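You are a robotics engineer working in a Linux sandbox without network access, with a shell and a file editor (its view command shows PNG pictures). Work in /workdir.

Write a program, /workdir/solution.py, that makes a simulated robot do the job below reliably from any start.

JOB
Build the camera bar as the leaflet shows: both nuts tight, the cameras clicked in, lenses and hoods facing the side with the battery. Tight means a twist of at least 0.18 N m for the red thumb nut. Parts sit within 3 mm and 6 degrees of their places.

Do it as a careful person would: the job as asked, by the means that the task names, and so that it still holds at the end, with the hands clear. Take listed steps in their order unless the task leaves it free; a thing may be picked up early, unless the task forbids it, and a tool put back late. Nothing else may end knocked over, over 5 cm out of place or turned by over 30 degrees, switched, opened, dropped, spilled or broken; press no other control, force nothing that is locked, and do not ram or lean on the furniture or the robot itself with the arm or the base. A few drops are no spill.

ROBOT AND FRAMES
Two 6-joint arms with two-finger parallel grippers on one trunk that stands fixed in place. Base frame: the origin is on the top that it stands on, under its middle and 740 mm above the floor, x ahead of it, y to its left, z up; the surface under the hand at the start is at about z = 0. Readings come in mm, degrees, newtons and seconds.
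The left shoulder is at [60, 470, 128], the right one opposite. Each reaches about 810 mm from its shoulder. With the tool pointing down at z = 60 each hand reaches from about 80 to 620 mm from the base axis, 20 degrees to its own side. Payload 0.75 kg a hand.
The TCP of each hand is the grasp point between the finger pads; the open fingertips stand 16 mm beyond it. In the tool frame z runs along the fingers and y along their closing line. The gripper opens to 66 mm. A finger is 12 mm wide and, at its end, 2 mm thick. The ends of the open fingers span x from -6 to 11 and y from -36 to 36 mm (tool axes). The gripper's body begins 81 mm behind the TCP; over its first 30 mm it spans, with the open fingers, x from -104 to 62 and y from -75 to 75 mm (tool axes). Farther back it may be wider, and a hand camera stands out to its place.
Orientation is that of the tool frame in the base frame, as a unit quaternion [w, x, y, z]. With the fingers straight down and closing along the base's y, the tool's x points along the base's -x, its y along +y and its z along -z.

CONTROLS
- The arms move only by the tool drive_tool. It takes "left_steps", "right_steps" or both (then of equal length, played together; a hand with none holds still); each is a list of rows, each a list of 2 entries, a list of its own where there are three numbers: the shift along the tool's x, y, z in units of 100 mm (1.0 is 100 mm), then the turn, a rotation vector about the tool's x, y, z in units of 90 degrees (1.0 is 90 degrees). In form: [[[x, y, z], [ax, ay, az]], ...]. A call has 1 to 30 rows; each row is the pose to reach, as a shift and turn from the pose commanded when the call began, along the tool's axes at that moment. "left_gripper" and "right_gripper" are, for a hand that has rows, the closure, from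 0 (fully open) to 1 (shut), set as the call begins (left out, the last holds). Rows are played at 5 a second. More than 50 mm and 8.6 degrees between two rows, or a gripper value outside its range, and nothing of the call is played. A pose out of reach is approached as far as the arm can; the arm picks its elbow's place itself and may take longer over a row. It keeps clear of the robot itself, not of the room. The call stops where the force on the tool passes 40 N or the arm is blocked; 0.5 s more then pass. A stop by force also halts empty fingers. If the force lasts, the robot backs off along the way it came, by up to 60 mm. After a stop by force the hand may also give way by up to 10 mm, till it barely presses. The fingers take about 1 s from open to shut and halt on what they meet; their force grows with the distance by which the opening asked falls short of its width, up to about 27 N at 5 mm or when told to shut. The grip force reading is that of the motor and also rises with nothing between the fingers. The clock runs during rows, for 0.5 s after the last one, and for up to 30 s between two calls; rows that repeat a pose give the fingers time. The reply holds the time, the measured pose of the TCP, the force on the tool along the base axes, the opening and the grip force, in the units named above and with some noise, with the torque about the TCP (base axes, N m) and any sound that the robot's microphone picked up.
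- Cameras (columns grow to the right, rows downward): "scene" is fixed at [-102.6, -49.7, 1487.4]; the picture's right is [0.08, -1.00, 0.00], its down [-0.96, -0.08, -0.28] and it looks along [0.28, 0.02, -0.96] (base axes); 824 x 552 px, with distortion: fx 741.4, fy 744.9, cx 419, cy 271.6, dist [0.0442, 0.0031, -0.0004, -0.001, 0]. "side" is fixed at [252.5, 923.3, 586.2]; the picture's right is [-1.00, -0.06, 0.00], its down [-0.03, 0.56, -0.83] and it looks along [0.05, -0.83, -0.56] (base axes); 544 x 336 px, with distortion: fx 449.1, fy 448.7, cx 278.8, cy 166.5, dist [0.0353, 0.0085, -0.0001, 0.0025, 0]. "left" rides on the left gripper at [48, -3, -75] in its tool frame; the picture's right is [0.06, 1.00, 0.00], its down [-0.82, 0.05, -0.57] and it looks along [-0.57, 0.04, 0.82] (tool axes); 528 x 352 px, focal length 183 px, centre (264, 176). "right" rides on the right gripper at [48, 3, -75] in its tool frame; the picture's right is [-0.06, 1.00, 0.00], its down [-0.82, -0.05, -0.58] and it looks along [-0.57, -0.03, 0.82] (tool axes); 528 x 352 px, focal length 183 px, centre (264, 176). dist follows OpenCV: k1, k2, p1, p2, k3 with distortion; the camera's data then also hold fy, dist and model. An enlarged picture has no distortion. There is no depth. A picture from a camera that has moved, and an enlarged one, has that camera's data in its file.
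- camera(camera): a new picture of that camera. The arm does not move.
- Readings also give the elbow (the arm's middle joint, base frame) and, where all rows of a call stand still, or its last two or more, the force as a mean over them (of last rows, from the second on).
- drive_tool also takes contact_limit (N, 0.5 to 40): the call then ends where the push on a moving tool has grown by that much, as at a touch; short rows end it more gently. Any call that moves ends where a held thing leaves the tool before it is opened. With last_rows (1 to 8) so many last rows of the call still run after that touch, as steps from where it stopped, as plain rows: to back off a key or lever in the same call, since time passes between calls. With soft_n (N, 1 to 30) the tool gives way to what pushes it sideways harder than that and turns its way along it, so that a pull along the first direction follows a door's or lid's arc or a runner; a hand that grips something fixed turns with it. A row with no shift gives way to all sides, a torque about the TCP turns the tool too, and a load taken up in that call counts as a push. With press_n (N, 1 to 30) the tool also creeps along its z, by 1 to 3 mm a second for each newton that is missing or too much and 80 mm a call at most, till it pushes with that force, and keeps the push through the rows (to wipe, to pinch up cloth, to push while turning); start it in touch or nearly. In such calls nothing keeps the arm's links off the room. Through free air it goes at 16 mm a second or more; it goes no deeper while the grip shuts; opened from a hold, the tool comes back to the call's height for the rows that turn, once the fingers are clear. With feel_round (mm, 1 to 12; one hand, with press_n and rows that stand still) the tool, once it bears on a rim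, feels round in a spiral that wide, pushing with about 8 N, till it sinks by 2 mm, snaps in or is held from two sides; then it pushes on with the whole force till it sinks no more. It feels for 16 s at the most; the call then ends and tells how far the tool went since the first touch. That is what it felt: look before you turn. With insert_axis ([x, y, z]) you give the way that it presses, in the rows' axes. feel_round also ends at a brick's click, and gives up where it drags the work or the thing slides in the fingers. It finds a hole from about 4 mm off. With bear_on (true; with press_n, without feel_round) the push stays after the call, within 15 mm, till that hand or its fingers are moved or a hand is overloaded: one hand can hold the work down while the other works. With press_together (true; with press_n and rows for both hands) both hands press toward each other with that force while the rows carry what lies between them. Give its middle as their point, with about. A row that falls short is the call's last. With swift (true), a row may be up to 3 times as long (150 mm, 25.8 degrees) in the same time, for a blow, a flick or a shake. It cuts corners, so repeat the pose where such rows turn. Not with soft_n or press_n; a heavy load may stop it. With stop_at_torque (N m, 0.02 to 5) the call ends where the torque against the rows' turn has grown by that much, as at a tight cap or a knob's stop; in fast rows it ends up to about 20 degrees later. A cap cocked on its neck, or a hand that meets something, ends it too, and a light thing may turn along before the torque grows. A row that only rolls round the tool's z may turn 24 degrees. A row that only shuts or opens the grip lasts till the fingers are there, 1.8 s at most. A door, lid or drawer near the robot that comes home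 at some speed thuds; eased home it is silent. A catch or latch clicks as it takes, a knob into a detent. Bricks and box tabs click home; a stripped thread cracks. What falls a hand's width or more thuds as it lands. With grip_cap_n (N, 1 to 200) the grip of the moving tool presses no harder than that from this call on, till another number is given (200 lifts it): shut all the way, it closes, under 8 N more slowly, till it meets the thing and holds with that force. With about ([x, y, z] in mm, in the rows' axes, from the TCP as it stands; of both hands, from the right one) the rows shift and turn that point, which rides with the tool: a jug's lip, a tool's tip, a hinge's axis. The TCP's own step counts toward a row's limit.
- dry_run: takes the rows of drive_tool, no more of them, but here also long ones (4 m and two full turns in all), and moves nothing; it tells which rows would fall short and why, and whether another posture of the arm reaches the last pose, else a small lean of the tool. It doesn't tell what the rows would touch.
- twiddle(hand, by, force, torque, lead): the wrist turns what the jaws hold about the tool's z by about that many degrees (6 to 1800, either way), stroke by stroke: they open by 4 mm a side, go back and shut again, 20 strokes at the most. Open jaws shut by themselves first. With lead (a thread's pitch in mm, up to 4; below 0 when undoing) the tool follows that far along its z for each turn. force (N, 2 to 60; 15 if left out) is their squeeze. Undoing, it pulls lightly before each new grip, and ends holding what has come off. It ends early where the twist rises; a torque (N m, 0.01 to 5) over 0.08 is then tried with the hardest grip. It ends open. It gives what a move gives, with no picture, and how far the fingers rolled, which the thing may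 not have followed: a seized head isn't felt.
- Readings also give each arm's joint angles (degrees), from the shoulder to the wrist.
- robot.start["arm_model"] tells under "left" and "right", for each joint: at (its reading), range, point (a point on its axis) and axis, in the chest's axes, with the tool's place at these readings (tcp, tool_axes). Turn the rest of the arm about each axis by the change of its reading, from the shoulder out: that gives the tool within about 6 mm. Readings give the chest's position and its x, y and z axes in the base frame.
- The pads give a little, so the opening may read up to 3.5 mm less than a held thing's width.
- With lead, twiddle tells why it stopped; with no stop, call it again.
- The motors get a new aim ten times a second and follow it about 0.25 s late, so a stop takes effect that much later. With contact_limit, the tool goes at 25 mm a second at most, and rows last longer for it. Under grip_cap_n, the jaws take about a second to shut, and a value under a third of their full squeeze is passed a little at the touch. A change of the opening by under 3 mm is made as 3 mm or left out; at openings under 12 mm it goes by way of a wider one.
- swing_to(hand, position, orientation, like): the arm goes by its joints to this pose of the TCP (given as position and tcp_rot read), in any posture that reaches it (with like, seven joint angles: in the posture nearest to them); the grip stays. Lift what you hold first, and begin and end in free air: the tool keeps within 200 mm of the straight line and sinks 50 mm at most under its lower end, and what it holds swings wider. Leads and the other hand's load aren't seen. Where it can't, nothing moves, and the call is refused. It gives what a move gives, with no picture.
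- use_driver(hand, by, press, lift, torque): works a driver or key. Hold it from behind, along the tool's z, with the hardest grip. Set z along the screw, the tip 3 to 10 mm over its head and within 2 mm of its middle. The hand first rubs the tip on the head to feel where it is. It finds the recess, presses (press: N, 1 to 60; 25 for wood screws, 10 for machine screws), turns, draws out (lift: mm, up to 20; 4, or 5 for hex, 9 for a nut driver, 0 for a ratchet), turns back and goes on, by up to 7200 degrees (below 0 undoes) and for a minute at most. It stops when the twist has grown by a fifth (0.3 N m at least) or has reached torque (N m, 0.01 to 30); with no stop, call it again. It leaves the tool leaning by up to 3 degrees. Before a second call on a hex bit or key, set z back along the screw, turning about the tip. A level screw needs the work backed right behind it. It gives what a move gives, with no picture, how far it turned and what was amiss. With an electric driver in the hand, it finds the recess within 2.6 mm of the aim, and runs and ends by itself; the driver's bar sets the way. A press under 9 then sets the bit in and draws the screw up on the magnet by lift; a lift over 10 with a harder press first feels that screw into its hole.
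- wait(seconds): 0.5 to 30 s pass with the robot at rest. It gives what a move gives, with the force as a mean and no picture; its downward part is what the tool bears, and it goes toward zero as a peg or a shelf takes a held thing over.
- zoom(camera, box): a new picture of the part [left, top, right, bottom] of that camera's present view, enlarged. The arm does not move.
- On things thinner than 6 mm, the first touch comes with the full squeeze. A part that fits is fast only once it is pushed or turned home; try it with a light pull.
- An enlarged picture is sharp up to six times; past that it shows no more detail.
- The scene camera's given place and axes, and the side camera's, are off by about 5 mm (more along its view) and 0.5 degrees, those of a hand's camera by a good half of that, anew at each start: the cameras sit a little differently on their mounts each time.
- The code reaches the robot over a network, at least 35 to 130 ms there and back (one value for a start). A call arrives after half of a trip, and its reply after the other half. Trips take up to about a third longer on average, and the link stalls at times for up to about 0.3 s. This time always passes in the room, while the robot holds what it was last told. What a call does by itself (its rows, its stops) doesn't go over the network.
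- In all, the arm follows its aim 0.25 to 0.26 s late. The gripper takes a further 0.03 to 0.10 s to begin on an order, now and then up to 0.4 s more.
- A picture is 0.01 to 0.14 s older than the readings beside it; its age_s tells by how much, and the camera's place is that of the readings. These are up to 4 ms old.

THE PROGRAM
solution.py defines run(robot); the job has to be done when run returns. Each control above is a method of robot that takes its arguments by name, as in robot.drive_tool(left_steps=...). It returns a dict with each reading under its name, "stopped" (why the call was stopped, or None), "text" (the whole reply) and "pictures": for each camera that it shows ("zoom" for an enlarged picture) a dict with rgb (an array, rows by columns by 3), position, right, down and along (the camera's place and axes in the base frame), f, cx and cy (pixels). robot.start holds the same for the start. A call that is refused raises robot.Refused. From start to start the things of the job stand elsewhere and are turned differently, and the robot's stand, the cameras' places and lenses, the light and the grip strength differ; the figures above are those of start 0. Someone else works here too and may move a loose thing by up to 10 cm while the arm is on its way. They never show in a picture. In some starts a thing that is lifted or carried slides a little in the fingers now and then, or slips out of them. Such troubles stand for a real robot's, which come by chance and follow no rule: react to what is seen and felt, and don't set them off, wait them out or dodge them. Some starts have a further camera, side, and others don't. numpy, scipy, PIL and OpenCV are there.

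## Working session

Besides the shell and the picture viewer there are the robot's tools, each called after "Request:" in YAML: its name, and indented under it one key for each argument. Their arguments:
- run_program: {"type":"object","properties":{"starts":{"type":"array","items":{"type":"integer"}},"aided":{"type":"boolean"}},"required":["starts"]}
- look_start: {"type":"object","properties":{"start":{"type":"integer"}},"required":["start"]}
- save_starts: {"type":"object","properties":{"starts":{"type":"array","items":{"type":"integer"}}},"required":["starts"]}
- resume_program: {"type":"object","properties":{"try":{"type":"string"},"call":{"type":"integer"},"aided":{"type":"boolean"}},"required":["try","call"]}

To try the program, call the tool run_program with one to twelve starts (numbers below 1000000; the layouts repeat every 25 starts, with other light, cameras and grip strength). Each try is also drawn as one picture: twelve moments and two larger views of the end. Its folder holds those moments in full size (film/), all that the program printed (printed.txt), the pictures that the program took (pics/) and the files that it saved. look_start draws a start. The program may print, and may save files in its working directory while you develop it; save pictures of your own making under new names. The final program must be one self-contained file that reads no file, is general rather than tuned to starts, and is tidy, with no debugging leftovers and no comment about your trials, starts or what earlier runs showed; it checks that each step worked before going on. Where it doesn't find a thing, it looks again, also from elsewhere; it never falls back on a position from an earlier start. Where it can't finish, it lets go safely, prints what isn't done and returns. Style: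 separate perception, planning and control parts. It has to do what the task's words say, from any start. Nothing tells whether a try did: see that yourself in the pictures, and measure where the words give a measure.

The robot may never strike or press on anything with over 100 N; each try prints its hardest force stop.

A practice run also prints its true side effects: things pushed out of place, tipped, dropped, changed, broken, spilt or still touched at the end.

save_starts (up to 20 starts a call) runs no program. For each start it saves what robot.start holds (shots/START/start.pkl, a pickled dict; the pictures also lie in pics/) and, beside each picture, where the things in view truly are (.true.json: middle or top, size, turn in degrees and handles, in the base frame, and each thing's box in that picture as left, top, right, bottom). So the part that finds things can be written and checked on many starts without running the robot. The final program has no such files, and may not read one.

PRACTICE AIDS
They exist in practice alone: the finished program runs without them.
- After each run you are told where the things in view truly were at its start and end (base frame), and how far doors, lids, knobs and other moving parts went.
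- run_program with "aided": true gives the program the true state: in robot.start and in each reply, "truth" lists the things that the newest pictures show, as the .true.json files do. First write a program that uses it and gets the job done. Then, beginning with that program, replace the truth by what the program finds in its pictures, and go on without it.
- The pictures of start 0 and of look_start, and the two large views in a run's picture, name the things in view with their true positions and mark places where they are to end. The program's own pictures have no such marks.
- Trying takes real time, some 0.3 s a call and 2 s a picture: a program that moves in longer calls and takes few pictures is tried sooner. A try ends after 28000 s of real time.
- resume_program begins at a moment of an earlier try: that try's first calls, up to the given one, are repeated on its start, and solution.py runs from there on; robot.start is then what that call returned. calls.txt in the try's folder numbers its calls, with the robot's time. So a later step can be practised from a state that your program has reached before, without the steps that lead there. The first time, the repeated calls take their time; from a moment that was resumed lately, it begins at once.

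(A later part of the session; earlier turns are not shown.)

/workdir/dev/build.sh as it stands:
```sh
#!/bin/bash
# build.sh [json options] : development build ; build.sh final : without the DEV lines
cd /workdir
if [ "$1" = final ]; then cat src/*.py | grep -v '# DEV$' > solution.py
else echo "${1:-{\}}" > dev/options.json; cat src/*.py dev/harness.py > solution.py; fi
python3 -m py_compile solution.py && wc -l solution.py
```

Request:
run_program:
  starts: [200,201,203,205,211,214,216,217,218,219,220,221]

```text
start 200: the program ran to its end; ended at 1914 s after 1058 calls; force stops 0; side effects: none; picture: runs/053_start200/film.png
truly, at the start (base frame, mm): camera bar foot middle [366.0, -39.0, 20.0], turned 3.0 degrees; upright middle [390.0, 415.0, 67.0], turned -90.0 degrees; upright middle [390.0, 350.0, 67.0], turned -90.0 degrees; camera rail middle [462.0, 315.0, 15.0], turned -90.0 degrees; camera cradle middle [155.0, -170.0, 10.0], turned -108.0 degrees; sun hood middle [443.0, -368.0, 18.0], turned 163.0 degrees; camera cradle middle [178.0, 39.0, 10.0], turned 30.0 degrees; sun hood middle [365.0, -295.0, 18.0], turned -90.0 degrees; camera cradle middle [261.0, -346.0, 14.0], turned -54.0 degrees; sun hood middle [397.0, -213.0, 18.0], turned 68.0 degrees; bar battery middle [294.0, 369.0, 36.0], turned -87.0 degrees; green recorder middle [54.0, 295.0, 14.0], turned -101.0 degrees; red thumb nut middle [352.0, 271.0, 12.0], turned 79.0 degrees; red thumb nut middle [240.0, 237.0, 12.0], turned -105.0 degrees; bar camera middle [580.0, -296.0, 14.0], turned -4.0 degrees; bar camera middle [187.0, -322.0, 14.0], turned 164.0 degrees
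truly, at the end (base frame, mm): camera bar foot middle [366.0, -39.0, 20.0], turned 3.0 degrees; upright middle [308.0, -6.0, 77.0], turned 92.0 degrees; upright middle [420.0, -1.0, 77.0], turned 0.0 degrees; camera rail middle [365.0, -2.0, 124.0], turned -177.0 degrees; camera cradle middle [255.0, -8.0, 136.0], turned -177.0 degrees; sun hood middle [254.0, -15.0, 189.0], turned 3.0 degrees; camera cradle middle [364.0, -3.0, 136.0], turned 2.0 degrees; sun hood middle [365.0, -10.0, 189.0], turned 3.0 degrees; camera cradle middle [474.0, 2.0, 136.0], turned -177.0 degrees; sun hood middle [474.0, -5.0, 189.0], turned 3.0 degrees; bar battery middle [307.0, -73.0, 46.0], turned 93.0 degrees; green recorder middle [427.0, -65.0, 28.0], turned 3.0 degrees; red thumb nut middle [420.0, -1.0, 133.0], turned 38.0 degrees; red thumb nut middle [308.0, -6.0, 133.0], turned 81.0 degrees; bar camera middle [364.0, -3.0, 168.0], turned 2.0 degrees; bar camera middle [255.0, -8.0, 168.0], turned 3.0 degrees

start 201: the program ran to its end; ended at 1846 s after 1055 calls; force stops 0; side effects: none; picture: runs/053_start201/film.png
truly, at the start (base frame, mm): camera bar foot middle [280.0, 21.0, 20.0], turned -88.0 degrees; upright middle [340.0, 415.0, 67.0], turned -90.0 degrees; upright middle [340.0, 350.0, 67.0], turned -90.0 degrees; camera rail middle [412.0, 315.0, 15.0], turned -90.0 degrees; camera cradle middle [396.0, -383.0, 14.0], turned -69.0 degrees; sun hood middle [408.0, 0.0, 14.0], turned -140.0 degrees; camera cradle middle [54.0, -187.0, 10.0], turned 61.0 degrees; sun hood middle [265.0, -296.0, 18.0], turned 121.0 degrees; camera cradle middle [491.0, -317.0, 10.0], turned 124.0 degrees; sun hood middle [225.0, -384.0, 18.0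], turned 116.0 degrees; bar battery middle [362.0, 540.0, 32.0], turned -123.0 degrees; green recorder middle [238.0, 335.0, 18.0], turned 66.0 degrees; red thumb nut middle [337.0, 296.0, 12.0], turned 94.0 degrees; red thumb nut middle [155.0, 262.0, 8.0], turned 159.0 degrees; bar camera middle [329.0, -392.0, 18.0], turned -103.0 degrees; bar camera middle [595.0, -303.0, 14.0], turned 100.0 degrees
truly, at the end (base frame, mm): camera bar foot middle [280.0, 21.0, 20.0], turned -88.0 degrees; upright middle [318.0, -34.0, 77.0], turned -178.0 degrees; upright middle [314.0, 77.0, 77.0], turned 92.0 degrees; camera rail middle [316.0, 22.0, 124.0], turned 93.0 degrees; camera cradle middle [322.0, -88.0, 136.0], turned 93.0 degrees; sun hood middle [302.0, 132.0, 189.0], turned -88.0 degrees; camera cradle middle [310.0, 132.0, 136.0], turned 93.0 degrees; sun hood middle [309.0, 21.0, 189.0], turned -88.0 degrees; camera cradle middle [316.0, 22.0, 136.0], turned -87.0 degrees; sun hood middle [314.0, -89.0, 189.0], turned -88.0 degrees; bar battery middle [247.0, 80.0, 46.0], turned 2.0 degrees; green recorder middle [253.0, -40.0, 28.0], turned 92.0 degrees; red thumb nut middle [314.0, 77.0, 133.0], turned -86.0 degrees; red thumb nut middle [318.0, -33.0, 133.0], turned 97.0 degrees; bar camera middle [310.0, 132.0, 168.0], turned -88.0 degrees; bar camera middle [322.0, -88.0, 168.0], turned -88.0 degrees
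Trying again: the right hand was stopped (stopped in row 10 (right hand): the held thing left the tool; the commanded pose is now the measured one).
Trying again: the left hand was stopped (stopped in row 9 (left hand): the held thing left the tool; the commanded pose is now the measured one).

start 203: the program ran to its end; ended at 2341 s after 1182 calls; force stops 1, the hardest at 40 N; side effects: none; picture: runs/053_start203/film.png
truly, at the start (base frame, mm): camera bar foot middle [316.0, -76.0, 20.0], turned -172.0 degrees; upright middle [390.0, 365.0, 67.0], turned -90.0 degrees; upright middle [390.0, 300.0, 67.0], turned -90.0 degrees; camera rail middle [462.0, 265.0, 15.0], turned -90.0 degrees; camera cradle middle [126.0, 46.0, 10.0], turned -82.0 degrees; sun hood middle [163.0, -299.0, 14.0], turned 107.0 degrees; camera cradle middle [435.0, -457.0, 14.0], turned -168.0 degrees; sun hood middle [365.0, -345.0, 18.0], turned -90.0 degrees; camera cradle middle [73.0, -250.0, 10.0], turned -146.0 degrees; sun hood middle [271.0, -358.0, 18.0], turned 166.0 degrees; bar battery middle [287.0, 370.0, 36.0], turned -106.0 degrees; green recorder middle [256.0, 204.0, 18.0], turned -92.0 degrees; red thumb nut middle [355.0, 213.0, 12.0], turned -161.0 degrees; red thumb nut middle [214.0, 452.0, 8.0], turned -39.0 degrees; bar camera middle [561.0, -419.0, 14.0], turned -134.0 degrees; bar camera middle [454.0, -309.0, 18.0], turned -21.0 degrees
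truly, at the end (base frame, mm): camera bar foot middle [316.0, -77.0, 20.0], turned -172.0 degrees; upright middle [377.0, -104.0, 77.0], turned -83.0 degrees; upright middle [267.0, -121.0, 77.0], turned -172.0 degrees; camera rail middle [322.0, -113.0, 124.0], turned 9.0 degrees; camera cradle middle [430.0, -95.0, 136.0], turned 8.0 degrees; sun hood middle [212.0, -122.0, 189.0], turned -171.0 degrees; camera cradle middle [213.0, -130.0, 136.0], turned 9.0 degrees; sun hood middle [429.0, -88.0, 189.0], turned -172.0 degrees; camera cradle middle [322.0, -112.0, 136.0], turned -172.0 degrees; sun hood middle [321.0, -105.0, 189.0], turned -172.0 degrees; bar battery middle [287.0, 370.0, 36.0], turned -106.0 degrees; green recorder middle [254.0, -58.0, 28.0], turned -172.0 degrees; red thumb nut middle [376.0, -104.0, 133.0], turned -3.0 degrees; red thumb nut middle [267.0, -121.0, 133.0], turned 161.0 degrees; bar camera middle [322.0, -112.0, 168.0], turned -172.0 degrees; bar camera middle [430.0, -95.0, 168.0], turned -172.0 degrees
Trying again: the right arm was stopped on its way (stopped in row 5 (right hand): the force on the tool passed its limit at 40 N (the readings are from after the stop); the commanded pose is now the measured one).
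Trying again: the left hand was stopped (stopped in row 13 (left hand): the held thing left the tool; the commanded pose is now the measured one).
Trying again: the recorder cannot be taken as it lies.
Trying again: no recorder can be taken as things lie.
Trying again: no recorder can be taken as things lie.
Trying again: no recorder can be taken as things lie.
Trying again: no recorder can be taken as things lie.
Trying again: no recorder can be taken as things lie.
Trying again: no recorder can be taken as things lie.
Trying again: no recorder can be taken as things lie.
Trying again: no recorder can be taken as things lie.
Trying again: no recorder can be taken as things lie.
Trying again: no recorder can be taken as things lie.
Stopped: no try has worked. Not built in: recorder, battery.

start 205: the program ran to its end; ended at 2152 s after 1236 calls; force stops 0; side effects: none; picture: runs/053_start205/film.png
truly, at the start (base frame, mm): camera bar foot middle [321.0, -50.0, 20.0], turned -93.0 degrees; upright middle [352.0, 346.0, 67.0], turned -88.0 degrees; upright middle [354.0, 281.0, 67.0], turned -88.0 degrees; camera rail middle [428.0, 249.0, 15.0], turned -88.0 degrees; camera cradle middle [186.0, -323.0, 10.0], turned -54.0 degrees; sun hood middle [183.0, -107.0, 14.0], turned 115.0 degrees; camera cradle middle [71.0, -199.0, 10.0], turned 81.0 degrees; sun hood middle [385.0, -347.0, 18.0], turned 3.0 degrees; camera cradle middle [396.0, -550.0, 10.0], turned -53.0 degrees; sun hood middle [304.0, -261.0, 18.0], turned 150.0 degrees; bar battery middle [253.0, 312.0, 36.0], turned 2.0 degrees; green recorder middle [290.0, 150.0, 18.0], turned -145.0 degrees; red thumb nut middle [321.0, 239.0, 12.0], turned 109.0 degrees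; red thumb nut middle [440.0, -132.0, 8.0], turned 23.0 degrees; bar camera middle [455.0, -253.0, 35.0], turned -90.0 degrees; bar camera middle [456.0, -410.0, 18.0], turned 40.0 degrees
truly, at the end (base frame, mm): camera bar foot middle [321.0, -50.0, 20.0], turned -93.0 degrees; upright middle [353.0, -108.0, 77.0], turned -4.0 degrees; upright middle [360.0, 3.0, 77.0], turned -3.0 degrees; camera rail middle [357.0, -53.0, 124.0], turned 87.0 degrees; camera cradle middle [351.0, -163.0, 136.0], turned -93.0 degrees; sun hood middle [356.0, 57.0, 189.0], turned -94.0 degrees; camera cradle middle [364.0, 57.0, 136.0], turned -94.0 degrees; sun hood middle [350.0, -52.0, 189.0], turned -93.0 degrees; camera cradle middle [357.0, -52.0, 136.0], turned -93.0 degrees; sun hood middle [343.0, -162.0, 189.0], turned -93.0 degrees; bar battery middle [294.0, 12.0, 46.0], turned -3.0 degrees; green recorder middle [289.0, -108.0, 28.0], turned 87.0 degrees; red thumb nut middle [353.0, -108.0, 133.0], turned -70.0 degrees; red thumb nut middle [360.0, 3.0, 133.0], turned -15.0 degrees; bar camera middle [364.0, 57.0, 168.0], turned -94.0 degrees; bar camera middle [351.0, -163.0, 168.0], turned -93.0 degrees
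Trying again: the left arm was stopped on its way (stopped in row 6 (left hand): the held thing left the tool; the commanded pose is now the measured one).
Trying again: the right arm was stopped on its way (stopped in row 6 (right hand): the held thing left the tool; the commanded pose is now the measured one).
Trying again: the right hand was stopped (stopped in row 9 (right hand): the held thing left the tool; the commanded pose is now the measured one).

start 211: the program ran to its end; ended at 611 s after 396 calls; force stops 0; side effects: none; picture: runs/053_start211/film.png
truly, at the start (base frame, mm): camera bar foot middle [333.0, -44.0, 20.0], turned -94.0 degrees; upright middle [390.0, 365.0, 67.0], turned -90.0 degrees; upright middle [390.0, 300.0, 67.0], turned -90.0 degrees; camera rail middle [462.0, 265.0, 15.0], turned -90.0 degrees; camera cradle middle [284.0, -573.0, 10.0], turned 63.0 degrees; sun hood middle [439.0, -234.0, 18.0], turned 173.0 degrees; camera cradle middle [188.0, -360.0, 10.0], turned 119.0 degrees; sun hood middle [365.0, -345.0, 18.0], turned -90.0 degrees; camera cradle middle [450.0, -547.0, 10.0], turned 28.0 degrees; sun hood middle [437.0, -417.0, 18.0], turned -85.0 degrees; bar battery middle [555.0, 356.0, 32.0], turned -103.0 degrees; green recorder middle [454.0, -119.0, 14.0], turned -92.0 degrees; red thumb nut middle [320.0, 284.0, 12.0], turned 6.0 degrees; red thumb nut middle [313.0, 358.0, 12.0], turned 135.0 degrees; bar camera middle [259.0, -270.0, 18.0], turned -173.0 degrees; bar camera middle [439.0, -324.0, 18.0], turned 177.0 degrees
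truly, at the end (base frame, mm): camera bar foot middle [333.0, -44.0, 20.0], turned -94.0 degrees; upright middle [390.0, 365.0, 67.0], turned -90.0 degrees; upright middle [390.0, 300.0, 67.0], turned -90.0 degrees; camera rail middle [462.0, 265.0, 15.0], turned -90.0 degrees; camera cradle middle [284.0, -573.0, 10.0], turned 63.0 degrees; sun hood middle [439.0, -234.0, 18.0], turned 173.0 degrees; camera cradle middle [188.0, -360.0, 10.0], turned 119.0 degrees; sun hood middle [365.0, -345.0, 18.0], turned -90.0 degrees; camera cradle middle [450.0, -547.0, 10.0], turned 28.0 degrees; sun hood middle [437.0, -417.0, 18.0], turned -85.0 degrees; bar battery middle [555.0, 356.0, 32.0], turned -103.0 degrees; green recorder middle [454.0, -119.0, 14.0], turned -92.0 degrees; red thumb nut middle [320.0, 284.0, 12.0], turned 6.0 degrees; red thumb nut middle [313.0, 358.0, 12.0], turned 135.0 degrees; bar camera middle [259.0, -270.0, 18.0], turned -173.0 degrees; bar camera middle [439.0, -324.0, 18.0], turned 177.0 degrees
Stopped: the cameras could not be calibrated on the foot. Not built in: upright, upright, rail, nut, nut, cradle, cradle, cradle, camera, camera, camera, hood, hood, hood, recorder, battery.

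start 214: the program ran to its end; ended at 1842 s after 1039 calls; force stops 0; side effects: none; picture: runs/053_start214/film.png
truly, at the start (base frame, mm): camera bar foot middle [308.0, -45.0, 20.0], turned -89.0 degrees; upright middle [332.0, 364.0, 67.0], turned -91.0 degrees; upright middle [331.0, 299.0, 67.0], turned -91.0 degrees; camera rail middle [403.0, 263.0, 15.0], turned -91.0 degrees; camera cradle middle [283.0, -266.0, 14.0], turned -93.0 degrees; sun hood middle [32.0, 131.0, 14.0], turned -62.0 degrees; camera cradle middle [97.0, -197.0, 10.0], turned 94.0 degrees; sun hood middle [315.0, -345.0, 18.0], turned -90.0 degrees; camera cradle middle [250.0, -444.0, 14.0], turned -23.0 degrees; sun hood middle [350.0, -557.0, 14.0], turned -129.0 degrees; bar battery middle [247.0, 291.0, 36.0], turned -115.0 degrees; green recorder middle [230.0, 195.0, 18.0], turned -91.0 degrees; red thumb nut middle [330.0, 224.0, 12.0], turned -91.0 degrees; red thumb nut middle [432.0, 60.0, 8.0], turned -65.0 degrees; bar camera middle [215.0, -275.0, 18.0], turned -79.0 degrees; bar camera middle [529.0, -334.0, 14.0], turned -59.0 degrees
truly, at the end (base frame, mm): camera bar foot middle [308.0, -45.0, 20.0], turned -89.0 degrees; upright middle [344.0, -100.0, 77.0], turned 89.0 degrees; upright middle [343.0, 11.0, 77.0], turned 89.0 degrees; camera rail middle [344.0, -45.0, 124.0], turned -89.0 degrees; camera cradle middle [346.0, -154.0, 136.0], turned 91.0 degrees; sun hood middle [334.0, 66.0, 189.0], turned -89.0 degrees; camera cradle middle [342.0, 66.0, 136.0], turned -89.0 degrees; sun hood middle [337.0, -45.0, 189.0], turned -88.0 degrees; camera cradle middle [344.0, -45.0, 136.0], turned 91.0 degrees; sun hood middle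 [339.0, -154.0, 189.0], turned -89.0 degrees; bar battery middle [276.0, 15.0, 46.0], turned 1.0 degrees; green recorder middle [280.0, -105.0, 28.0], turned -90.0 degrees; red thumb nut middle [343.0, 11.0, 133.0], turned -121.0 degrees; red thumb nut middle [344.0, -100.0, 133.0], turned 42.0 degrees; bar camera middle [342.0, 66.0, 168.0], turned -89.0 degrees; bar camera middle [346.0, -154.0, 168.0], turned -89.0 degrees

start 216: the program ran to its end; ended at 2035 s after 1076 calls; force stops 0; side effects: none; picture: runs/053_start216/film.png
truly, at the start (base frame, mm): camera bar foot middle [323.0, -46.0, 20.0], turned -96.0 degrees; upright middle [390.0, 365.0, 67.0], turned -90.0 degrees; upright middle [390.0, 300.0, 67.0], turned -90.0 degrees; camera rail middle [462.0, 265.0, 15.0], turned -90.0 degrees; camera cradle middle [450.0, -144.0, 10.0], turned -65.0 degrees; sun hood middle [72.0, -169.0, 14.0], turned 78.0 degrees; camera cradle middle [248.0, -319.0, 14.0], turned -92.0 degrees; sun hood middle [344.0, -320.0, 18.0], turned 3.0 degrees; camera cradle middle [56.0, -276.0, 10.0], turned -99.0 degrees; sun hood middle [531.0, -356.0, 14.0], turned -91.0 degrees; bar battery middle [239.0, 460.0, 32.0], turned 96.0 degrees; green recorder middle [290.0, 195.0, 18.0], turned -90.0 degrees; red thumb nut middle [390.0, 225.0, 12.0], turned -90.0 degrees; red thumb nut middle [560.0, 363.0, 8.0], turned 83.0 degrees; bar camera middle [370.0, -262.0, 18.0], turned 78.0 degrees; bar camera middle [434.0, -577.0, 14.0], turned 80.0 degrees
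truly, at the end (base frame, mm): camera bar foot middle [323.0, -46.0, 20.0], turned -96.0 degrees; upright middle [365.0, 5.0, 77.0], turned -8.0 degrees; upright middle [353.0, -106.0, 77.0], turned -9.0 degrees; camera rail middle [359.0, -49.0, 124.0], turned -96.0 degrees; camera cradle middle [359.0, -49.0, 136.0], turned 84.0 degrees; sun hood middle [364.0, 60.0, 189.0], turned -97.0 degrees; camera cradle middle [347.0, -158.0, 136.0], turned 84.0 degrees; sun hood middle [351.0, -49.0, 189.0], turned -96.0 degrees; camera cradle middle [371.0, 60.0, 136.0], turned 84.0 degrees; sun hood middle [339.0, -157.0, 189.0], turned -96.0 degrees; bar battery middle [300.0, 17.0, 46.0], turned -6.0 degrees; green recorder middle [288.0, -103.0, 28.0], turned -96.0 degrees; red thumb nut middle [365.0, 5.0, 133.0], turned 172.0 degrees; red thumb nut middle [353.0, -106.0, 133.0], turned 109.0 degrees; bar camera middle [347.0, -158.0, 168.0], turned -96.0 degrees; bar camera middle [371.0, 60.0, 168.0], turned -96.0 degrees
Trying again: the left hand was stopped (stopped in row 11 (left hand): the held thing left the tool; the commanded pose is now the measured one).
Trying again: the hood is not where it was.

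start 217: the program ran to its end; ended at 2073 s after 1148 calls; force stops 0; side effects: none; picture: runs/053_start217/film.png
truly, at the start (base frame, mm): camera bar foot middle [354.0, 11.0, 20.0], turned -93.0 degrees; upright middle [374.0, 440.0, 67.0], turned -86.0 degrees; upright middle [378.0, 375.0, 67.0], turned -86.0 degrees; camera rail middle [453.0, 345.0, 15.0], turned -86.0 degrees; camera cradle middle [476.0, 4.0, 10.0], turned 64.0 degrees; sun hood middle [435.0, -394.0, 18.0], turned -98.0 degrees; camera cradle middle [304.0, -396.0, 14.0], turned -37.0 degrees; sun hood middle [365.0, -295.0, 18.0], turned -90.0 degrees; camera cradle middle [328.0, -487.0, 10.0], turned -11.0 degrees; sun hood middle [201.0, -21.0, 14.0], turned 13.0 degrees; bar battery middle [310.0, 399.0, 36.0], turned -160.0 degrees; green recorder middle [262.0, 270.0, 18.0], turned 108.0 degrees; red thumb nut middle [382.0, 332.0, 12.0], turned 102.0 degrees; red thumb nut middle [246.0, 132.0, 8.0], turned -172.0 degrees; bar camera middle [413.0, -206.0, 18.0], turned -163.0 degrees; bar camera middle [508.0, -498.0, 14.0], turned -92.0 degrees
truly, at the end (base frame, mm): camera bar foot middle [354.0, 11.0, 20.0], turned -93.0 degrees; upright middle [387.0, -47.0, 77.0], turned 175.0 degrees; upright middle [393.0, 65.0, 77.0], turned -94.0 degrees; camera rail middle [390.0, 10.0, 124.0], turned 88.0 degrees; camera cradle middle [390.0, 10.0, 136.0], turned -92.0 degrees; sun hood middle [378.0, -99.0, 189.0], turned -93.0 degrees; camera cradle middle [386.0, -100.0, 136.0], turned -92.0 degrees; sun hood middle [382.0, 10.0, 189.0], turned -93.0 degrees; camera cradle middle [394.0, 119.0, 136.0], turned -92.0 degrees; sun hood middle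 [387.0, 119.0, 189.0], turned -93.0 degrees; bar battery middle [326.0, 72.0, 46.0], turned -3.0 degrees; green recorder middle [323.0, -47.0, 28.0], turned 87.0 degrees; red thumb nut middle [387.0, -47.0, 133.0], turned 33.0 degrees; red thumb nut middle [393.0, 65.0, 133.0], turned -77.0 degrees; bar camera middle [390.0, 10.0, 168.0], turned -93.0 degrees; bar camera middle [386.0, -100.0, 168.0], turned -93.0 degrees

start 218: the program ran to its end; ended at 2090 s after 1133 calls; force stops 0; side effects: none; picture: runs/053_start218/film.png
truly, at the start (base frame, mm): camera bar foot middle [295.0, 0.0, 20.0], turned -164.0 degrees; upright middle [390.0, 365.0, 67.0], turned -90.0 degrees; upright middle [390.0, 300.0, 67.0], turned -90.0 degrees; camera rail middle [462.0, 265.0, 15.0], turned -90.0 degrees; camera cradle middle [37.0, -310.0, 10.0], turned 85.0 degrees; sun hood middle [394.0, -252.0, 18.0], turned -3.0 degrees; camera cradle middle [551.0, -316.0, 10.0], turned -102.0 degrees; sun hood middle [344.0, -370.0, 18.0], turned 12.0 degrees; camera cradle middle [453.0, -352.0, 14.0], turned 39.0 degrees; sun hood middle [215.0, -548.0, 14.0], turned 27.0 degrees; bar battery middle [48.0, 219.0, 32.0], turned 151.0 degrees; green recorder middle [303.0, 217.0, 18.0], turned -172.0 degrees; red thumb nut middle [328.0, 316.0, 12.0], turned -96.0 degrees; red thumb nut middle [515.0, 312.0, 8.0], turned -158.0 degrees; bar camera middle [238.0, -153.0, 14.0], turned -61.0 degrees; bar camera middle [353.0, -582.0, 14.0], turned 69.0 degrees
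truly, at the end (base frame, mm): camera bar foot middle [295.0, 0.0, 20.0], turned -164.0 degrees; upright middle [252.0, -50.0, 77.0], turned -76.0 degrees; upright middle [359.0, -19.0, 77.0], turned -75.0 degrees; camera rail middle [306.0, -34.0, 124.0], turned -163.0 degrees; camera cradle middle [306.0, -35.0, 136.0], turned -163.0 degrees; sun hood middle [303.0, -29.0, 189.0], turned -164.0 degrees; camera cradle middle [201.0, -66.0, 136.0], turned -163.0 degrees; sun hood middle [410.0, 4.0, 189.0], turned -164.0 degrees; camera cradle middle [412.0, -3.0, 136.0], turned -163.0 degrees; sun hood middle [199.0, -58.0, 189.0], turned -164.0 degrees; bar battery middle [345.0, 46.0, 46.0], turned -74.0 degrees; green recorder middle [230.0, 11.0, 28.0], turned 16.0 degrees; red thumb nut middle [359.0, -19.0, 133.0], turned -23.0 degrees; red thumb nut middle [252.0, -50.0, 133.0], turned -116.0 degrees; bar camera middle [306.0, -35.0, 168.0], turned -163.0 degrees; bar camera middle [412.0, -3.0, 168.0], turned -164.0 degrees
Trying again: the right arm was stopped on its way (stopped in row 6 (right hand): the held thing left the tool; the commanded pose is now the measured one).
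Trying again: the hand does not get to the camera.

start 219: the program ran to its end; ended at 1798 s after 1034 calls; force stops 0; side effects: none; picture: runs/053_start219/film.png
truly, at the start (base frame, mm): camera bar foot middle [340.0, -50.0, 20.0], turned -87.0 degrees; upright middle [385.0, 383.0, 67.0], turned -93.0 degrees; upright middle [381.0, 319.0, 67.0], turned -93.0 degrees; camera rail middle [451.0, 279.0, 15.0], turned -93.0 degrees; camera cradle middle [203.0, 83.0, 10.0], turned 88.0 degrees; sun hood middle [377.0, -242.0, 18.0], turned -28.0 degrees; camera cradle middle [328.0, -562.0, 10.0], turned 165.0 degrees; sun hood middle [389.0, -356.0, 18.0], turned -29.0 degrees; camera cradle middle [103.0, -283.0, 10.0], turned -135.0 degrees; sun hood middle [342.0, -444.0, 18.0], turned 137.0 degrees; bar battery middle [367.0, 474.0, 32.0], turned -135.0 degrees; green recorder middle [537.0, 286.0, 14.0], turned -60.0 degrees; red thumb nut middle [336.0, 308.0, 12.0], turned -94.0 degrees; red thumb nut middle [466.0, 49.0, 8.0], turned -115.0 degrees; bar camera middle [194.0, -131.0, 14.0], turned 114.0 degrees; bar camera middle [297.0, -262.0, 18.0], turned -13.0 degrees
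truly, at the end (base frame, mm): camera bar foot middle [340.0, -50.0, 20.0], turned -87.0 degrees; upright middle [373.0, 8.0, 77.0], turned 92.0 degrees; upright middle [379.0, -104.0, 77.0], turned 1.0 degrees; camera rail middle [376.0, -47.0, 124.0], turned 93.0 degrees; camera cradle middle [370.0, 63.0, 136.0], turned 93.0 degrees; sun hood middle [376.0, -157.0, 189.0], turned -87.0 degrees; camera cradle middle [383.0, -157.0, 136.0], turned -87.0 degrees; sun hood middle [363.0, 62.0, 189.0], turned -87.0 degrees; camera cradle middle [376.0, -47.0, 136.0], turned 93.0 degrees; sun hood middle [368.0, -48.0, 189.0], turned -87.0 degrees; bar battery middle [306.0, 9.0, 46.0], turned 3.0 degrees; green recorder middle [314.0, -111.0, 28.0], turned -87.0 degrees; red thumb nut middle [373.0, 8.0, 133.0], turned -29.0 degrees; red thumb nut middle [379.0, -104.0, 133.0], turned 19.0 degrees; bar camera middle [376.0, -47.0, 168.0], turned -87.0 degrees; bar camera middle [383.0, -157.0, 168.0], turned -87.0 degrees

start 220: the program ran to its end; ended at 2314 s after 1283 calls; force stops 0; side effects: none; picture: runs/053_start220/film.png
truly, at the start (base frame, mm): camera bar foot middle [289.0, 8.0, 20.0], turned -90.0 degrees; upright middle [340.0, 415.0, 67.0], turned -90.0 degrees; upright middle [340.0, 350.0, 67.0], turned -90.0 degrees; camera rail middle [412.0, 315.0, 15.0], turned -90.0 degrees; camera cradle middle [334.0, -191.0, 14.0], turned 62.0 degrees; sun hood middle [570.0, -329.0, 14.0], turned 31.0 degrees; camera cradle middle [292.0, -509.0, 10.0], turned -70.0 degrees; sun hood middle [285.0, -310.0, 18.0], turned 73.0 degrees; camera cradle middle [133.0, -68.0, 10.0], turned -26.0 degrees; sun hood middle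 [395.0, -304.0, 18.0], turned 86.0 degrees; bar battery middle [271.0, 530.0, 32.0], turned 50.0 degrees; green recorder middle [9.0, 196.0, 14.0], turned -98.0 degrees; red thumb nut middle [294.0, 359.0, 12.0], turned -117.0 degrees; red thumb nut middle [432.0, -32.0, 8.0], turned 119.0 degrees; bar camera middle [413.0, 79.0, 14.0], turned -148.0 degrees; bar camera middle [225.0, -388.0, 18.0], turned 115.0 degrees
truly, at the end (base frame, mm): camera bar foot middle [289.0, 8.0, 20.0], turned -90.0 degrees; upright middle [324.0, -48.0, 77.0], turned 177.0 degrees; upright middle [325.0, 63.0, 77.0], turned -92.0 degrees; camera rail middle [325.0, 8.0, 124.0], turned 90.0 degrees; camera cradle middle [325.0, 8.0, 136.0], turned 90.0 degrees; sun hood middle [318.0, -102.0, 189.0], turned -91.0 degrees; camera cradle middle [324.0, 118.0, 136.0], turned 90.0 degrees; sun hood middle [317.0, 8.0, 189.0], turned -90.0 degrees; camera cradle middle [325.0, -102.0, 136.0], turned 90.0 degrees; sun hood middle [316.0, 118.0, 189.0], turned -90.0 degrees; bar battery middle [258.0, 67.0, 46.0], turned 0.0 degrees; green recorder middle [260.0, -52.0, 28.0], turned -90.0 degrees; red thumb nut middle [325.0, 63.0, 133.0], turned 72.0 degrees; red thumb nut middle [324.0, -48.0, 133.0], turned 109.0 degrees; bar camera middle [325.0, 8.0, 168.0], turned -90.0 degrees; bar camera middle [325.0, -102.0, 168.0], turned -91.0 degrees
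Trying again: the hood does not sit right.

start 221: the program ran to its end; ended at 1804 s after 1017 calls; force stops 0; side effects: none; picture: runs/053_start221/film.png
truly, at the start (base frame, mm): camera bar foot middle [330.0, -4.0, 20.0], turned 162.0 degrees; upright middle [362.0, 372.0, 67.0], turned -88.0 degrees; upright middle [364.0, 307.0, 67.0], turned -88.0 degrees; camera rail middle [437.0, 274.0, 15.0], turned -88.0 degrees; camera cradle middle [382.0, -159.0, 10.0], turned 102.0 degrees; sun hood middle [177.0, -190.0, 14.0], turned -127.0 degrees; camera cradle middle [458.0, -353.0, 14.0], turned -119.0 degrees; sun hood middle [365.0, -345.0, 18.0], turned -90.0 degrees; camera cradle middle [96.0, -252.0, 10.0], turned 92.0 degrees; sun hood middle [337.0, -569.0, 14.0], turned 161.0 degrees; bar battery middle [240.0, 316.0, 36.0], turned -26.0 degrees; green recorder middle [267.0, 199.0, 18.0], turned -88.0 degrees; red thumb nut middle [322.0, 260.0, 12.0], turned 48.0 degrees; red thumb nut middle [368.0, 172.0, 12.0], turned -88.0 degrees; bar camera middle [550.0, -363.0, 14.0], turned 166.0 degrees; bar camera middle [297.0, -420.0, 18.0], turned 1.0 degrees
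truly, at the end (base frame, mm): camera bar foot middle [330.0, -4.0, 20.0], turned 162.0 degrees; upright middle [372.0, -55.0, 77.0], turned -109.0 degrees; upright middle [266.0, -20.0, 77.0], turned -110.0 degrees; camera rail middle [318.0, -38.0, 124.0], turned -18.0 degrees; camera cradle middle [423.0, -72.0, 136.0], turned 162.0 degrees; sun hood middle [426.0, -65.0, 189.0], turned 162.0 degrees; camera cradle middle [319.0, -38.0, 136.0], turned 162.0 degrees; sun hood middle [322.0, -31.0, 189.0], turned 162.0 degrees; camera cradle middle [214.0, -4.0, 136.0], turned 162.0 degrees; sun hood middle [217.0, 3.0, 189.0], turned 162.0 degrees; bar battery middle [396.0, 7.0, 46.0], turned -108.0 degrees; green recorder middle [282.0, 42.0, 28.0], turned -18.0 degrees; red thumb nut middle [266.0, -20.0, 133.0], turned 10.0 degrees; red thumb nut middle [372.0, -55.0, 133.0], turned 11.0 degrees; bar camera middle [214.0, -4.0, 168.0], turned 162.0 degrees; bar camera middle [319.0, -38.0, 168.0], turned 162.0 degrees
```

```bash
cd /workdir && cp solution.py dev/final_053.py && cat src/d_calibration.py && sed -n 1,53p src/l_eyes.py; ls runs/053_start211/pics | grep png | sort -n | wc -l
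```

```text
# ======================================================================================
# PERCEPTION: where the hands and the cameras truly are
# ======================================================================================

class Calibration:
    """Estimates the joints' offsets, the cameras' mounts and the arms' mounts from sightings of the foot.

    nominal holds the arms as the readings describe them, kinematics the arms where they truly stand.
    """

    SLICES = {"left": slice(0, 18), "right": slice(18, 36), "scene": slice(36, 42), "foot": slice(42, 45)}
    ARM_SPREAD = [1.0, 0.5, 0.5, 2.5, 2.5, 3.5] + [3.0, 3.0, 3.5, 0.35, 0.35, 0.35] + [3.0, 3.0, 2.0, 0.5, 0.5, 0.1]
    SPREAD = np.array(ARM_SPREAD * 2 + [5.0, 5.0, 10.0, 0.5, 0.5, 0.5] + [30.0, 30.0, 5.0])
    JITTER = doubt_of(0.25, 0.25, 0.3, 0.08, 0.08, 0.06)

    def __init__(self, start):
        self.nominal, self.kinematics = ({hand: Kinematics(hand, start) for hand in HANDS} for _ in range(2))
        self.begin(np.eye(4))

    def begin(self, foot):
        self.values, self.covariance = np.zeros(len(self.SPREAD)), np.diag(self.SPREAD ** 2)
        self.foot_guess, self.sightings = FOOT.levelled(foot, 0.0), []

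    def offsets(self, hand):
        return self.values[self.SLICES[hand]][:6]

    def camera(self, view, values=None):
        """Where a view's camera truly is."""
        own = (self.values if values is None else values)[self.SLICES[view.camera]]
        if view.camera == "scene":
            return nudged(view.read, own)
        arm = self.nominal[view.camera]
        true, read = arm.forward([view.joints + own[:6], view.joints])
        mount = nudged(arm.shoulder, own[12:]) @ inverse(arm.shoulder)
        return mount @ true @ inverse(read) @ view.read @ nudged(np.eye(4), own[6:12])

    def foot(self, values=None):
        x, y, yaw = (self.values if values is None else values)[self.SLICES["foot"]]
        return nudged(self.foot_guess, np.array([x, y, 0, 0, 0, yaw]))

    def _seen(self, view, values):
        return view.read @ inverse(self.camera(view, values)) @ self.foot(values)

    def _jacobian(self, view):
        here = self._seen(view, self.values)
        jacobian = np.zeros((6, len(self.values)))
        for k in itertools.chain(*(range(s.start, s.stop) for s in (self.SLICES[view.camera], self.SLICES["foot"]))):
            moved = self.values.copy()
            moved[k] += 0.01
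            jacobian[:, k] = twist_between(here, self._seen(view, moved)) / 0.01
        return here, jacobian

    def foot_doubt(self, view):
        """The covariance of the twist by which the foot may seem to be off in this view."""
        jacobian = self._jacobian(view)[1]
        return jacobian @ self.covariance @ jacobian.T + 4 * self.JITTER

    def add(self, view, foot, information):
        """Takes in the pose at which the view shows the foot, with the information matrix of its twist."""
        weight = np.linalg.inv(np.linalg.inv(information) + self.JITTER)
        self.sightings.append((view, view.read @ inverse(view.pose) @ foot, weight))
        for _ in range(4):
            normal, pull = np.diag(self.SPREAD ** -2), -self.values / self.SPREAD ** 2
            for seen_in, seen, weight in self.sightings:
                expected, jacobian = self._jacobian(seen_in)
                miss = twist_between(expected, seen)
                trust = weight / (1 + miss @ weight @ miss / 40)
                normal, pull = normal + jacobian.T @ trust @ jacobian, pull + jacobian.T @ trust @ miss
            self.covariance = np.linalg.inv(normal)
            self.values = self.values + self.covariance @ pull

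        for hand in HANDS:
            self.kinematics[hand].shoulder = nudged(self.nominal[hand].shoulder, self.values[self.SLICES[hand]][12:])


# ======================================================================================
# CONTROL: the cameras, and the arms' ways through the room
# ======================================================================================

class Eyes:
    """Takes pictures, and notes on each where its camera truly is and which of the robot's parts it shows."""

    MAST_FOOT = Boxes.between(((-50, -50, 0), (50, 50, 30))).shape()

    def __init__(self, link, calibration, arms):
        self.link, self.calibration, self.arms = link, calibration, arms
        self.lenses = {camera: View(link.reading["pictures"][camera]) for camera in HANDS + ("scene",)}

    def _noted(self, view, camera):
        view.camera = camera
        if camera in HANDS:
            arm = self.arms[camera]
            view.joints = arm.nominal.solve(view.read @ inverse(arm.mount))
            view.tool = arm.kinematics.forward(view.joints + self.calibration.offsets(camera))
            view.blockers = [(finger_shape(arm.opening), view.tool)]
        else:
            bodies = [boxes for arm in self.arms.values() for boxes in
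                      (arm.kinematics.body(arm.joints, gripper_boxes(arm.opening)), arm.kinematics.base())]
            view.blockers = [(Boxes.join(*bodies).shape(), np.eye(4)), (self.MAST_FOOT, np.eye(4))]
        view.pose = self.calibration.camera(view)
        return view

    def outlook(self, camera):
        """A camera's present view, without a new picture."""
        view = copy.copy(self.lenses[camera])
        if camera in HANDS:
            view.read = self.arms[camera].read_pose @ self.arms[camera].mount
        return self._noted(view, camera)

    def wide(self, camera):
        return self._noted(View(self.link.call("camera", camera=camera)["pictures"][camera]), camera)

    def _zoom(self, camera, corner, size):
        box = [int(round(edge)) for edge in (*corner, *corner + size)]
        return self.link.call("zoom", camera=camera, box=box)["pictures"]["zoom"]

    def close(self, camera, points, margin=12.0):
        """An enlarged view of some points and so many mm round them; finer than the shapes are known is of no use."""
        view = self.outlook(camera)
        pixels, depth = view.project(np.atleast_2d(points))
        pixels, per_mm = np.clip(pixels, 0, view.size), view.focal[0] / max(np.median(depth), 30.0)
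        low, high = pixels.min(axis=0) - margin * per_mm, pixels.max(axis=0) + margin * per_mm
        size = view.size * min(max(((high - low) / view.size).max(), 0.2 * per_mm, 1 / 6), 0.9)
        corner = np.clip((low + high - size) / 2, 0, view.size - size)
        return self._noted(View(self._zoom(camera, corner, size)), camera)

204
```

View /workdir/runs/053_start211/film.png

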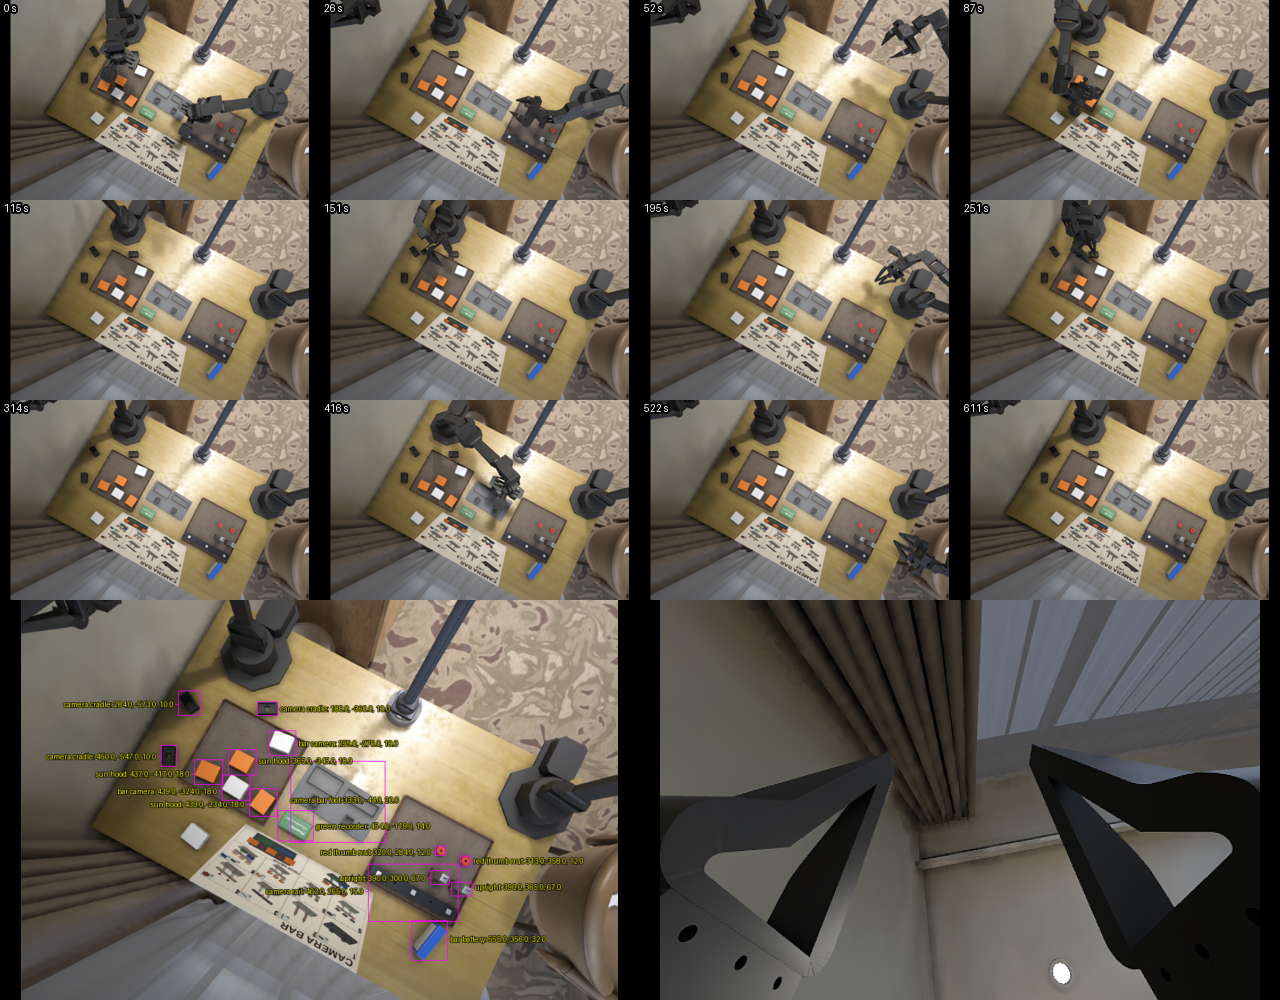

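View /workdir/runs/053_start203/film.png

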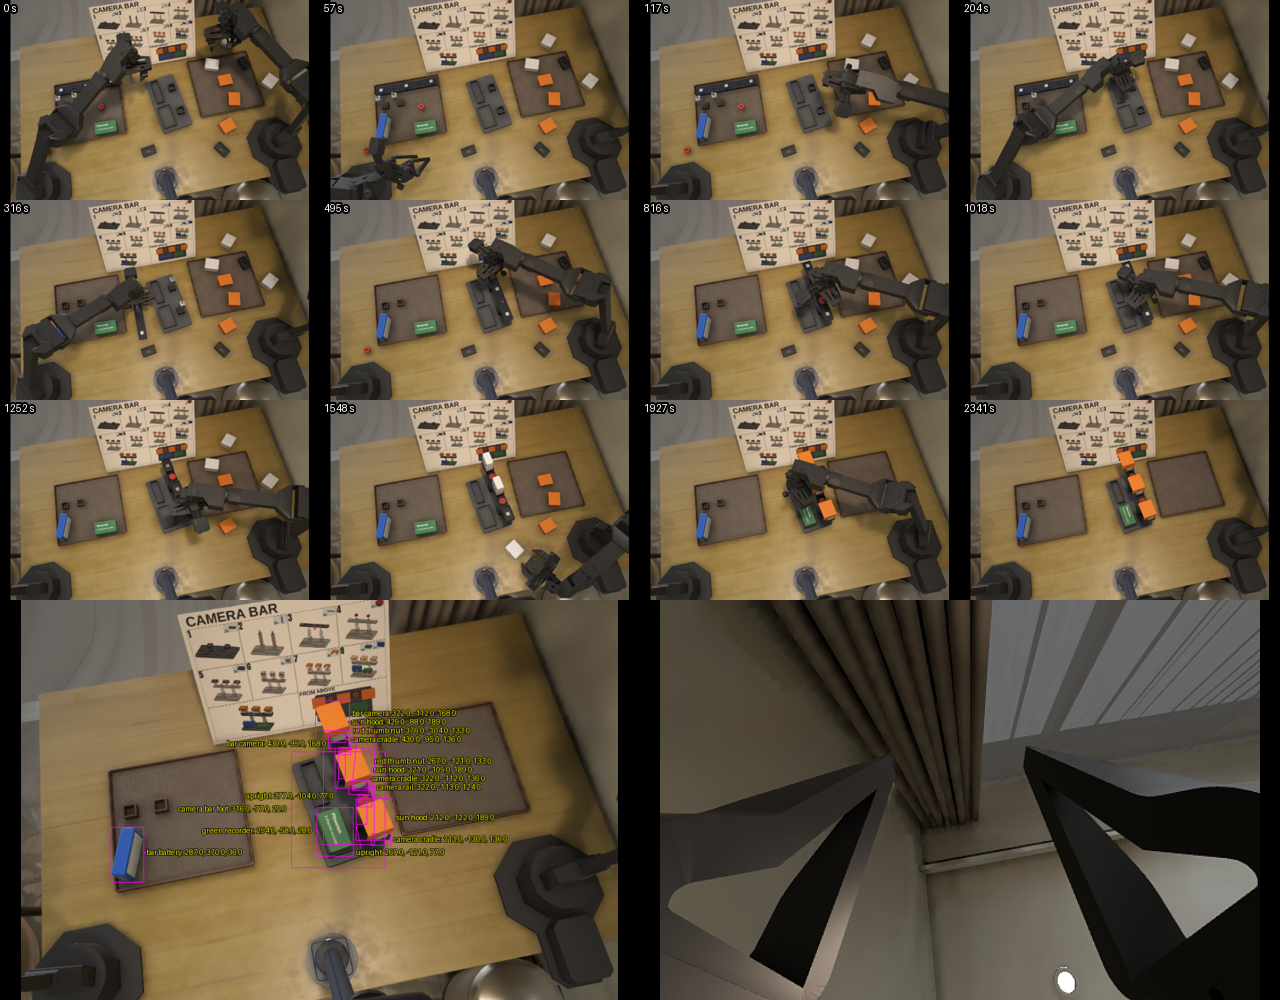

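```bash
cd /workdir && cat dev/harness.py | head -120; dev/build.sh '{"stop":"upright","pictures":true}'
```

```text
# ---- development harness ----
import io as _io, os as _os, pickle as _pickle, time as _time, json as _json, traceback as _tb
np.set_printoptions(precision=2, suppress=True, linewidth=200)
_DEV = {"calls": 0, "job": None, "t0": _time.time(), "pics": 0}
_OPT = _json.load(open('/workdir/dev/options.json'))
def _fmt(a):
    if isinstance(a, (float, np.floating)): return '%.2f' % a
    if isinstance(a, tuple): return '(' + ' '.join(_fmt(x) for x in a) + ')'
    if isinstance(a, np.ndarray): return '[' + ' '.join('%g' % round(float(x), 2) for x in a.ravel()) + ']'
    return str(a)
class Halt(BaseException): pass
def log(*a):
    with open('log.txt', 'a') as f: print('%4d' % _DEV["calls"], *map(_fmt, a), file=f)
def note_call(control, arguments, reply):
    _DEV["calls"] += 1
    lines = [l for l in reply["text"].split('\n') if 'sound' in l.lower() or 'heard' in l.lower() or 'microphone' in l.lower()]
    if reply.get("stopped") or lines: log('    !', control, reply.get("stopped"), lines)
    with open('replies.txt', 'a') as f: print(_DEV["calls"], control, {k: v for k, v in arguments.items() if 'steps' not in k}, '\n   ', reply["text"].replace('\n', ' | '), file=f)
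def note_lag(q, move, lag):
    with open('lags.txt', 'a') as f: print(*np.r_[q, move, lag].round(3), file=f)
def extra_text(reply):
    return ' | '.join(l for l in reply["text"].split('\n') if not l.startswith(('left_', 'right_', 'chest', 'left joints', 'right joints')))
def describe(t):
    if t is None: return None
    return '%s cost %.1f %s tilt %s/%d end %s w %g' % (t.hand, t.cost, 'last' if t.last else 'relay', '-' if t.start is None else int(tilt_between((t.start @ t.grasp.pose)[:3, 2], -Z)), tilt_between((t.end @ t.grasp.pose)[:3, 2], -Z), _fmt(t.end[:3, 3].round()), t.grasp.width)
def pack(view):
    return dict(vars(view), image=view.image.round().clip(0, 255).astype(np.uint8), blockers=[(s.corners, p) for s, p in view.blockers])
def unpack(d):
    view = View.__new__(View); vars(view).update(d); view.image = d["image"].astype(np.float32); view.blockers = []
    for corners, p in d["blockers"]:
        s = Shape()
        for c in corners: s.solid(c)
        view.blockers.append((s, p))
    return view
def dump(tag, **items):
    _os.makedirs('dumps', exist_ok=True)
    things = [(t.kind.name, t.pose, t in _DEV["job"].world.built) for t in _DEV["job"].world.things]
    items = {k: [pack(v) for v in x] if k == "views" else x for k, x in items.items()}
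    _pickle.dump(dict(items, things=things), open('dumps/%04d_%s.pkl' % (_DEV["calls"], tag), 'wb'))
def keep_picture(view, items, tag):
    if not _OPT.get("pictures", True): return
    if tag in _OPT.get("views", ()):
        _os.makedirs('views', exist_ok=True); d = dict(vars(view), image=view.image.round().astype(np.uint8), blockers=[(s.corners, p) for s, p in view.blockers])
        _pickle.dump((d, [(next((k.name for k in PARTS + [FOOT] if k.shape is s), None), p) for s, p in items]), open('views/%04d_%s.pkl' % (_DEV["calls"], tag), 'wb'))
    im = (255 * (np.clip(view.image[:, :, ::-1], 0, 255) / 255.) ** 0.7).astype(np.uint8).copy()
    for k, (shape, pose) in enumerate(items):
        c = Contour(view, shape, pose, [it for j, it in enumerate(items) if j != k])
        for p, h in zip(c.pixels, c.half):
            cv2.line(im, tuple(int(x) for x in (p - 0.4 * h) * 16), tuple(int(x) for x in (p + 0.4 * h) * 16), ((0, 255, 0), (255, 0, 255))[k % 2], 1, cv2.LINE_AA, 4)
    _os.makedirs('dbg', exist_ok=True); cv2.imwrite('dbg/%04d_%s.jpg' % (_DEV["calls"], tag), im)
class _P(_pickle.Pickler):
    def persistent_id(self, o):
        if o is _DEV.get("robot"): return "robot"
        return self.names.get(id(o))
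class _U(_pickle.Unpickler):
    def persistent_load(self, n): return _DEV["robot"] if n == "robot" else globals()[n]
def checkpoint(tag, extra=None):
    job = _DEV["job"]; log('== checkpoint', tag, 'sim %.0f s, real %.0f s, cpu %.0f s' % (job.link.reading["time"], _time.time() - _DEV["t0"], _time.process_time()))
    job.scout.calibration.sightings = []
    _os.makedirs('state', exist_ok=True)
    with open('state/%d.pkl' % _DEV["calls"], 'wb') as f:
        p = _P(f); p.names = {id(v): k for k, v in globals().items() if isinstance(v, (type, Kind)) and (isinstance(v, Kind) or v.__module__ == __name__)}
        keep = vars(job).pop("look_round", None); p.dump((_DEV["calls"], job, extra))
        if keep: job.look_round = keep
    if tag == _OPT.get("stop"): raise Halt()
def dev_begin(job):
    _DEV["robot"] = job.link.robot
    if job.link.reading.get("time", 1) > 0.5 or "left_position" not in job.link.reading: raise SystemExit
    _DEV["job"] = job
    return job
_run = run
def run(robot):
    _DEV["robot"] = robot
    if robot.start.get("time", 1) < 0.5:
        if _OPT.get("fresh"):
            job = dev_begin(Job(robot)); job.persist(job.look_round); checkpoint("surveyed")
            exec(open(_OPT["fresh"]).read(), globals()); script(job, None); return
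        with contextlib.suppress(Halt): _run(robot)
        return
    _DEV["calls"], job, extra = _U(open(_OPT["resume"], 'rb')).load(); _DEV["job"] = job
    for old, new in zip(job.world.steps, leaflet_steps()):
        for k, v in vars(new).items():
            if k not in ("thing", "carriers", "fast") and (k not in vars(old) or k in ("place", "depth", "entry", "snug", "lean", "proud", "gate")): setattr(old, k, v)
    for s in job.world.steps:
        if "fast" not in vars(s): s.fast = s.thing is not None
        vars(s).setdefault("turns", 0.0)
    for o, k, v in ((job.world, "doubted", []), (job.world, "shunned", []), (job.link, "clicks", 0), (job.handler, "intent", None), (job.handler, "fumbles", 0), (job.world, "far", 720.0), (job.mover, "trails", dict.fromkeys(HANDS, ()))): vars(o).setdefault(k, v)
    job.look_round = lambda: None
    if not isinstance(vars(job.world).get("missed"), dict): job.world.missed = {}
    for t in job.world.things: vars(t).setdefault('vetted', True); vars(t).setdefault('familiar', True)
    for t in job.world.things: t.pose = frame(Rotation.from_matrix(t.pose[:3, :3]).as_matrix(), t.pose[:3, 3])
    for arm in job.arms.values(): arm.synced = False
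    try:
        if _OPT.get("script"): exec(open(_OPT["script"]).read(), globals()); script(job, extra)
        else: job.build()
    except Halt: pass
    except (Failure, Mishap) as trouble: job.give_up(trouble)

if _OPT.get("skip_nudge"):
    _lay_flat, _skipped = Fitter.lay_flat, set()
    def _lay(self, arm, kind, held):
        if kind in (RECORDER, BATTERY) and kind not in _skipped:
            _skipped.add(kind); log("SABOTAGE", kind.name)
            if kind is BATTERY: arm.grip(58.0)
        else: _lay_flat(self, arm, kind, held)
    Fitter.lay_flat = _lay
3240 solution.py
```

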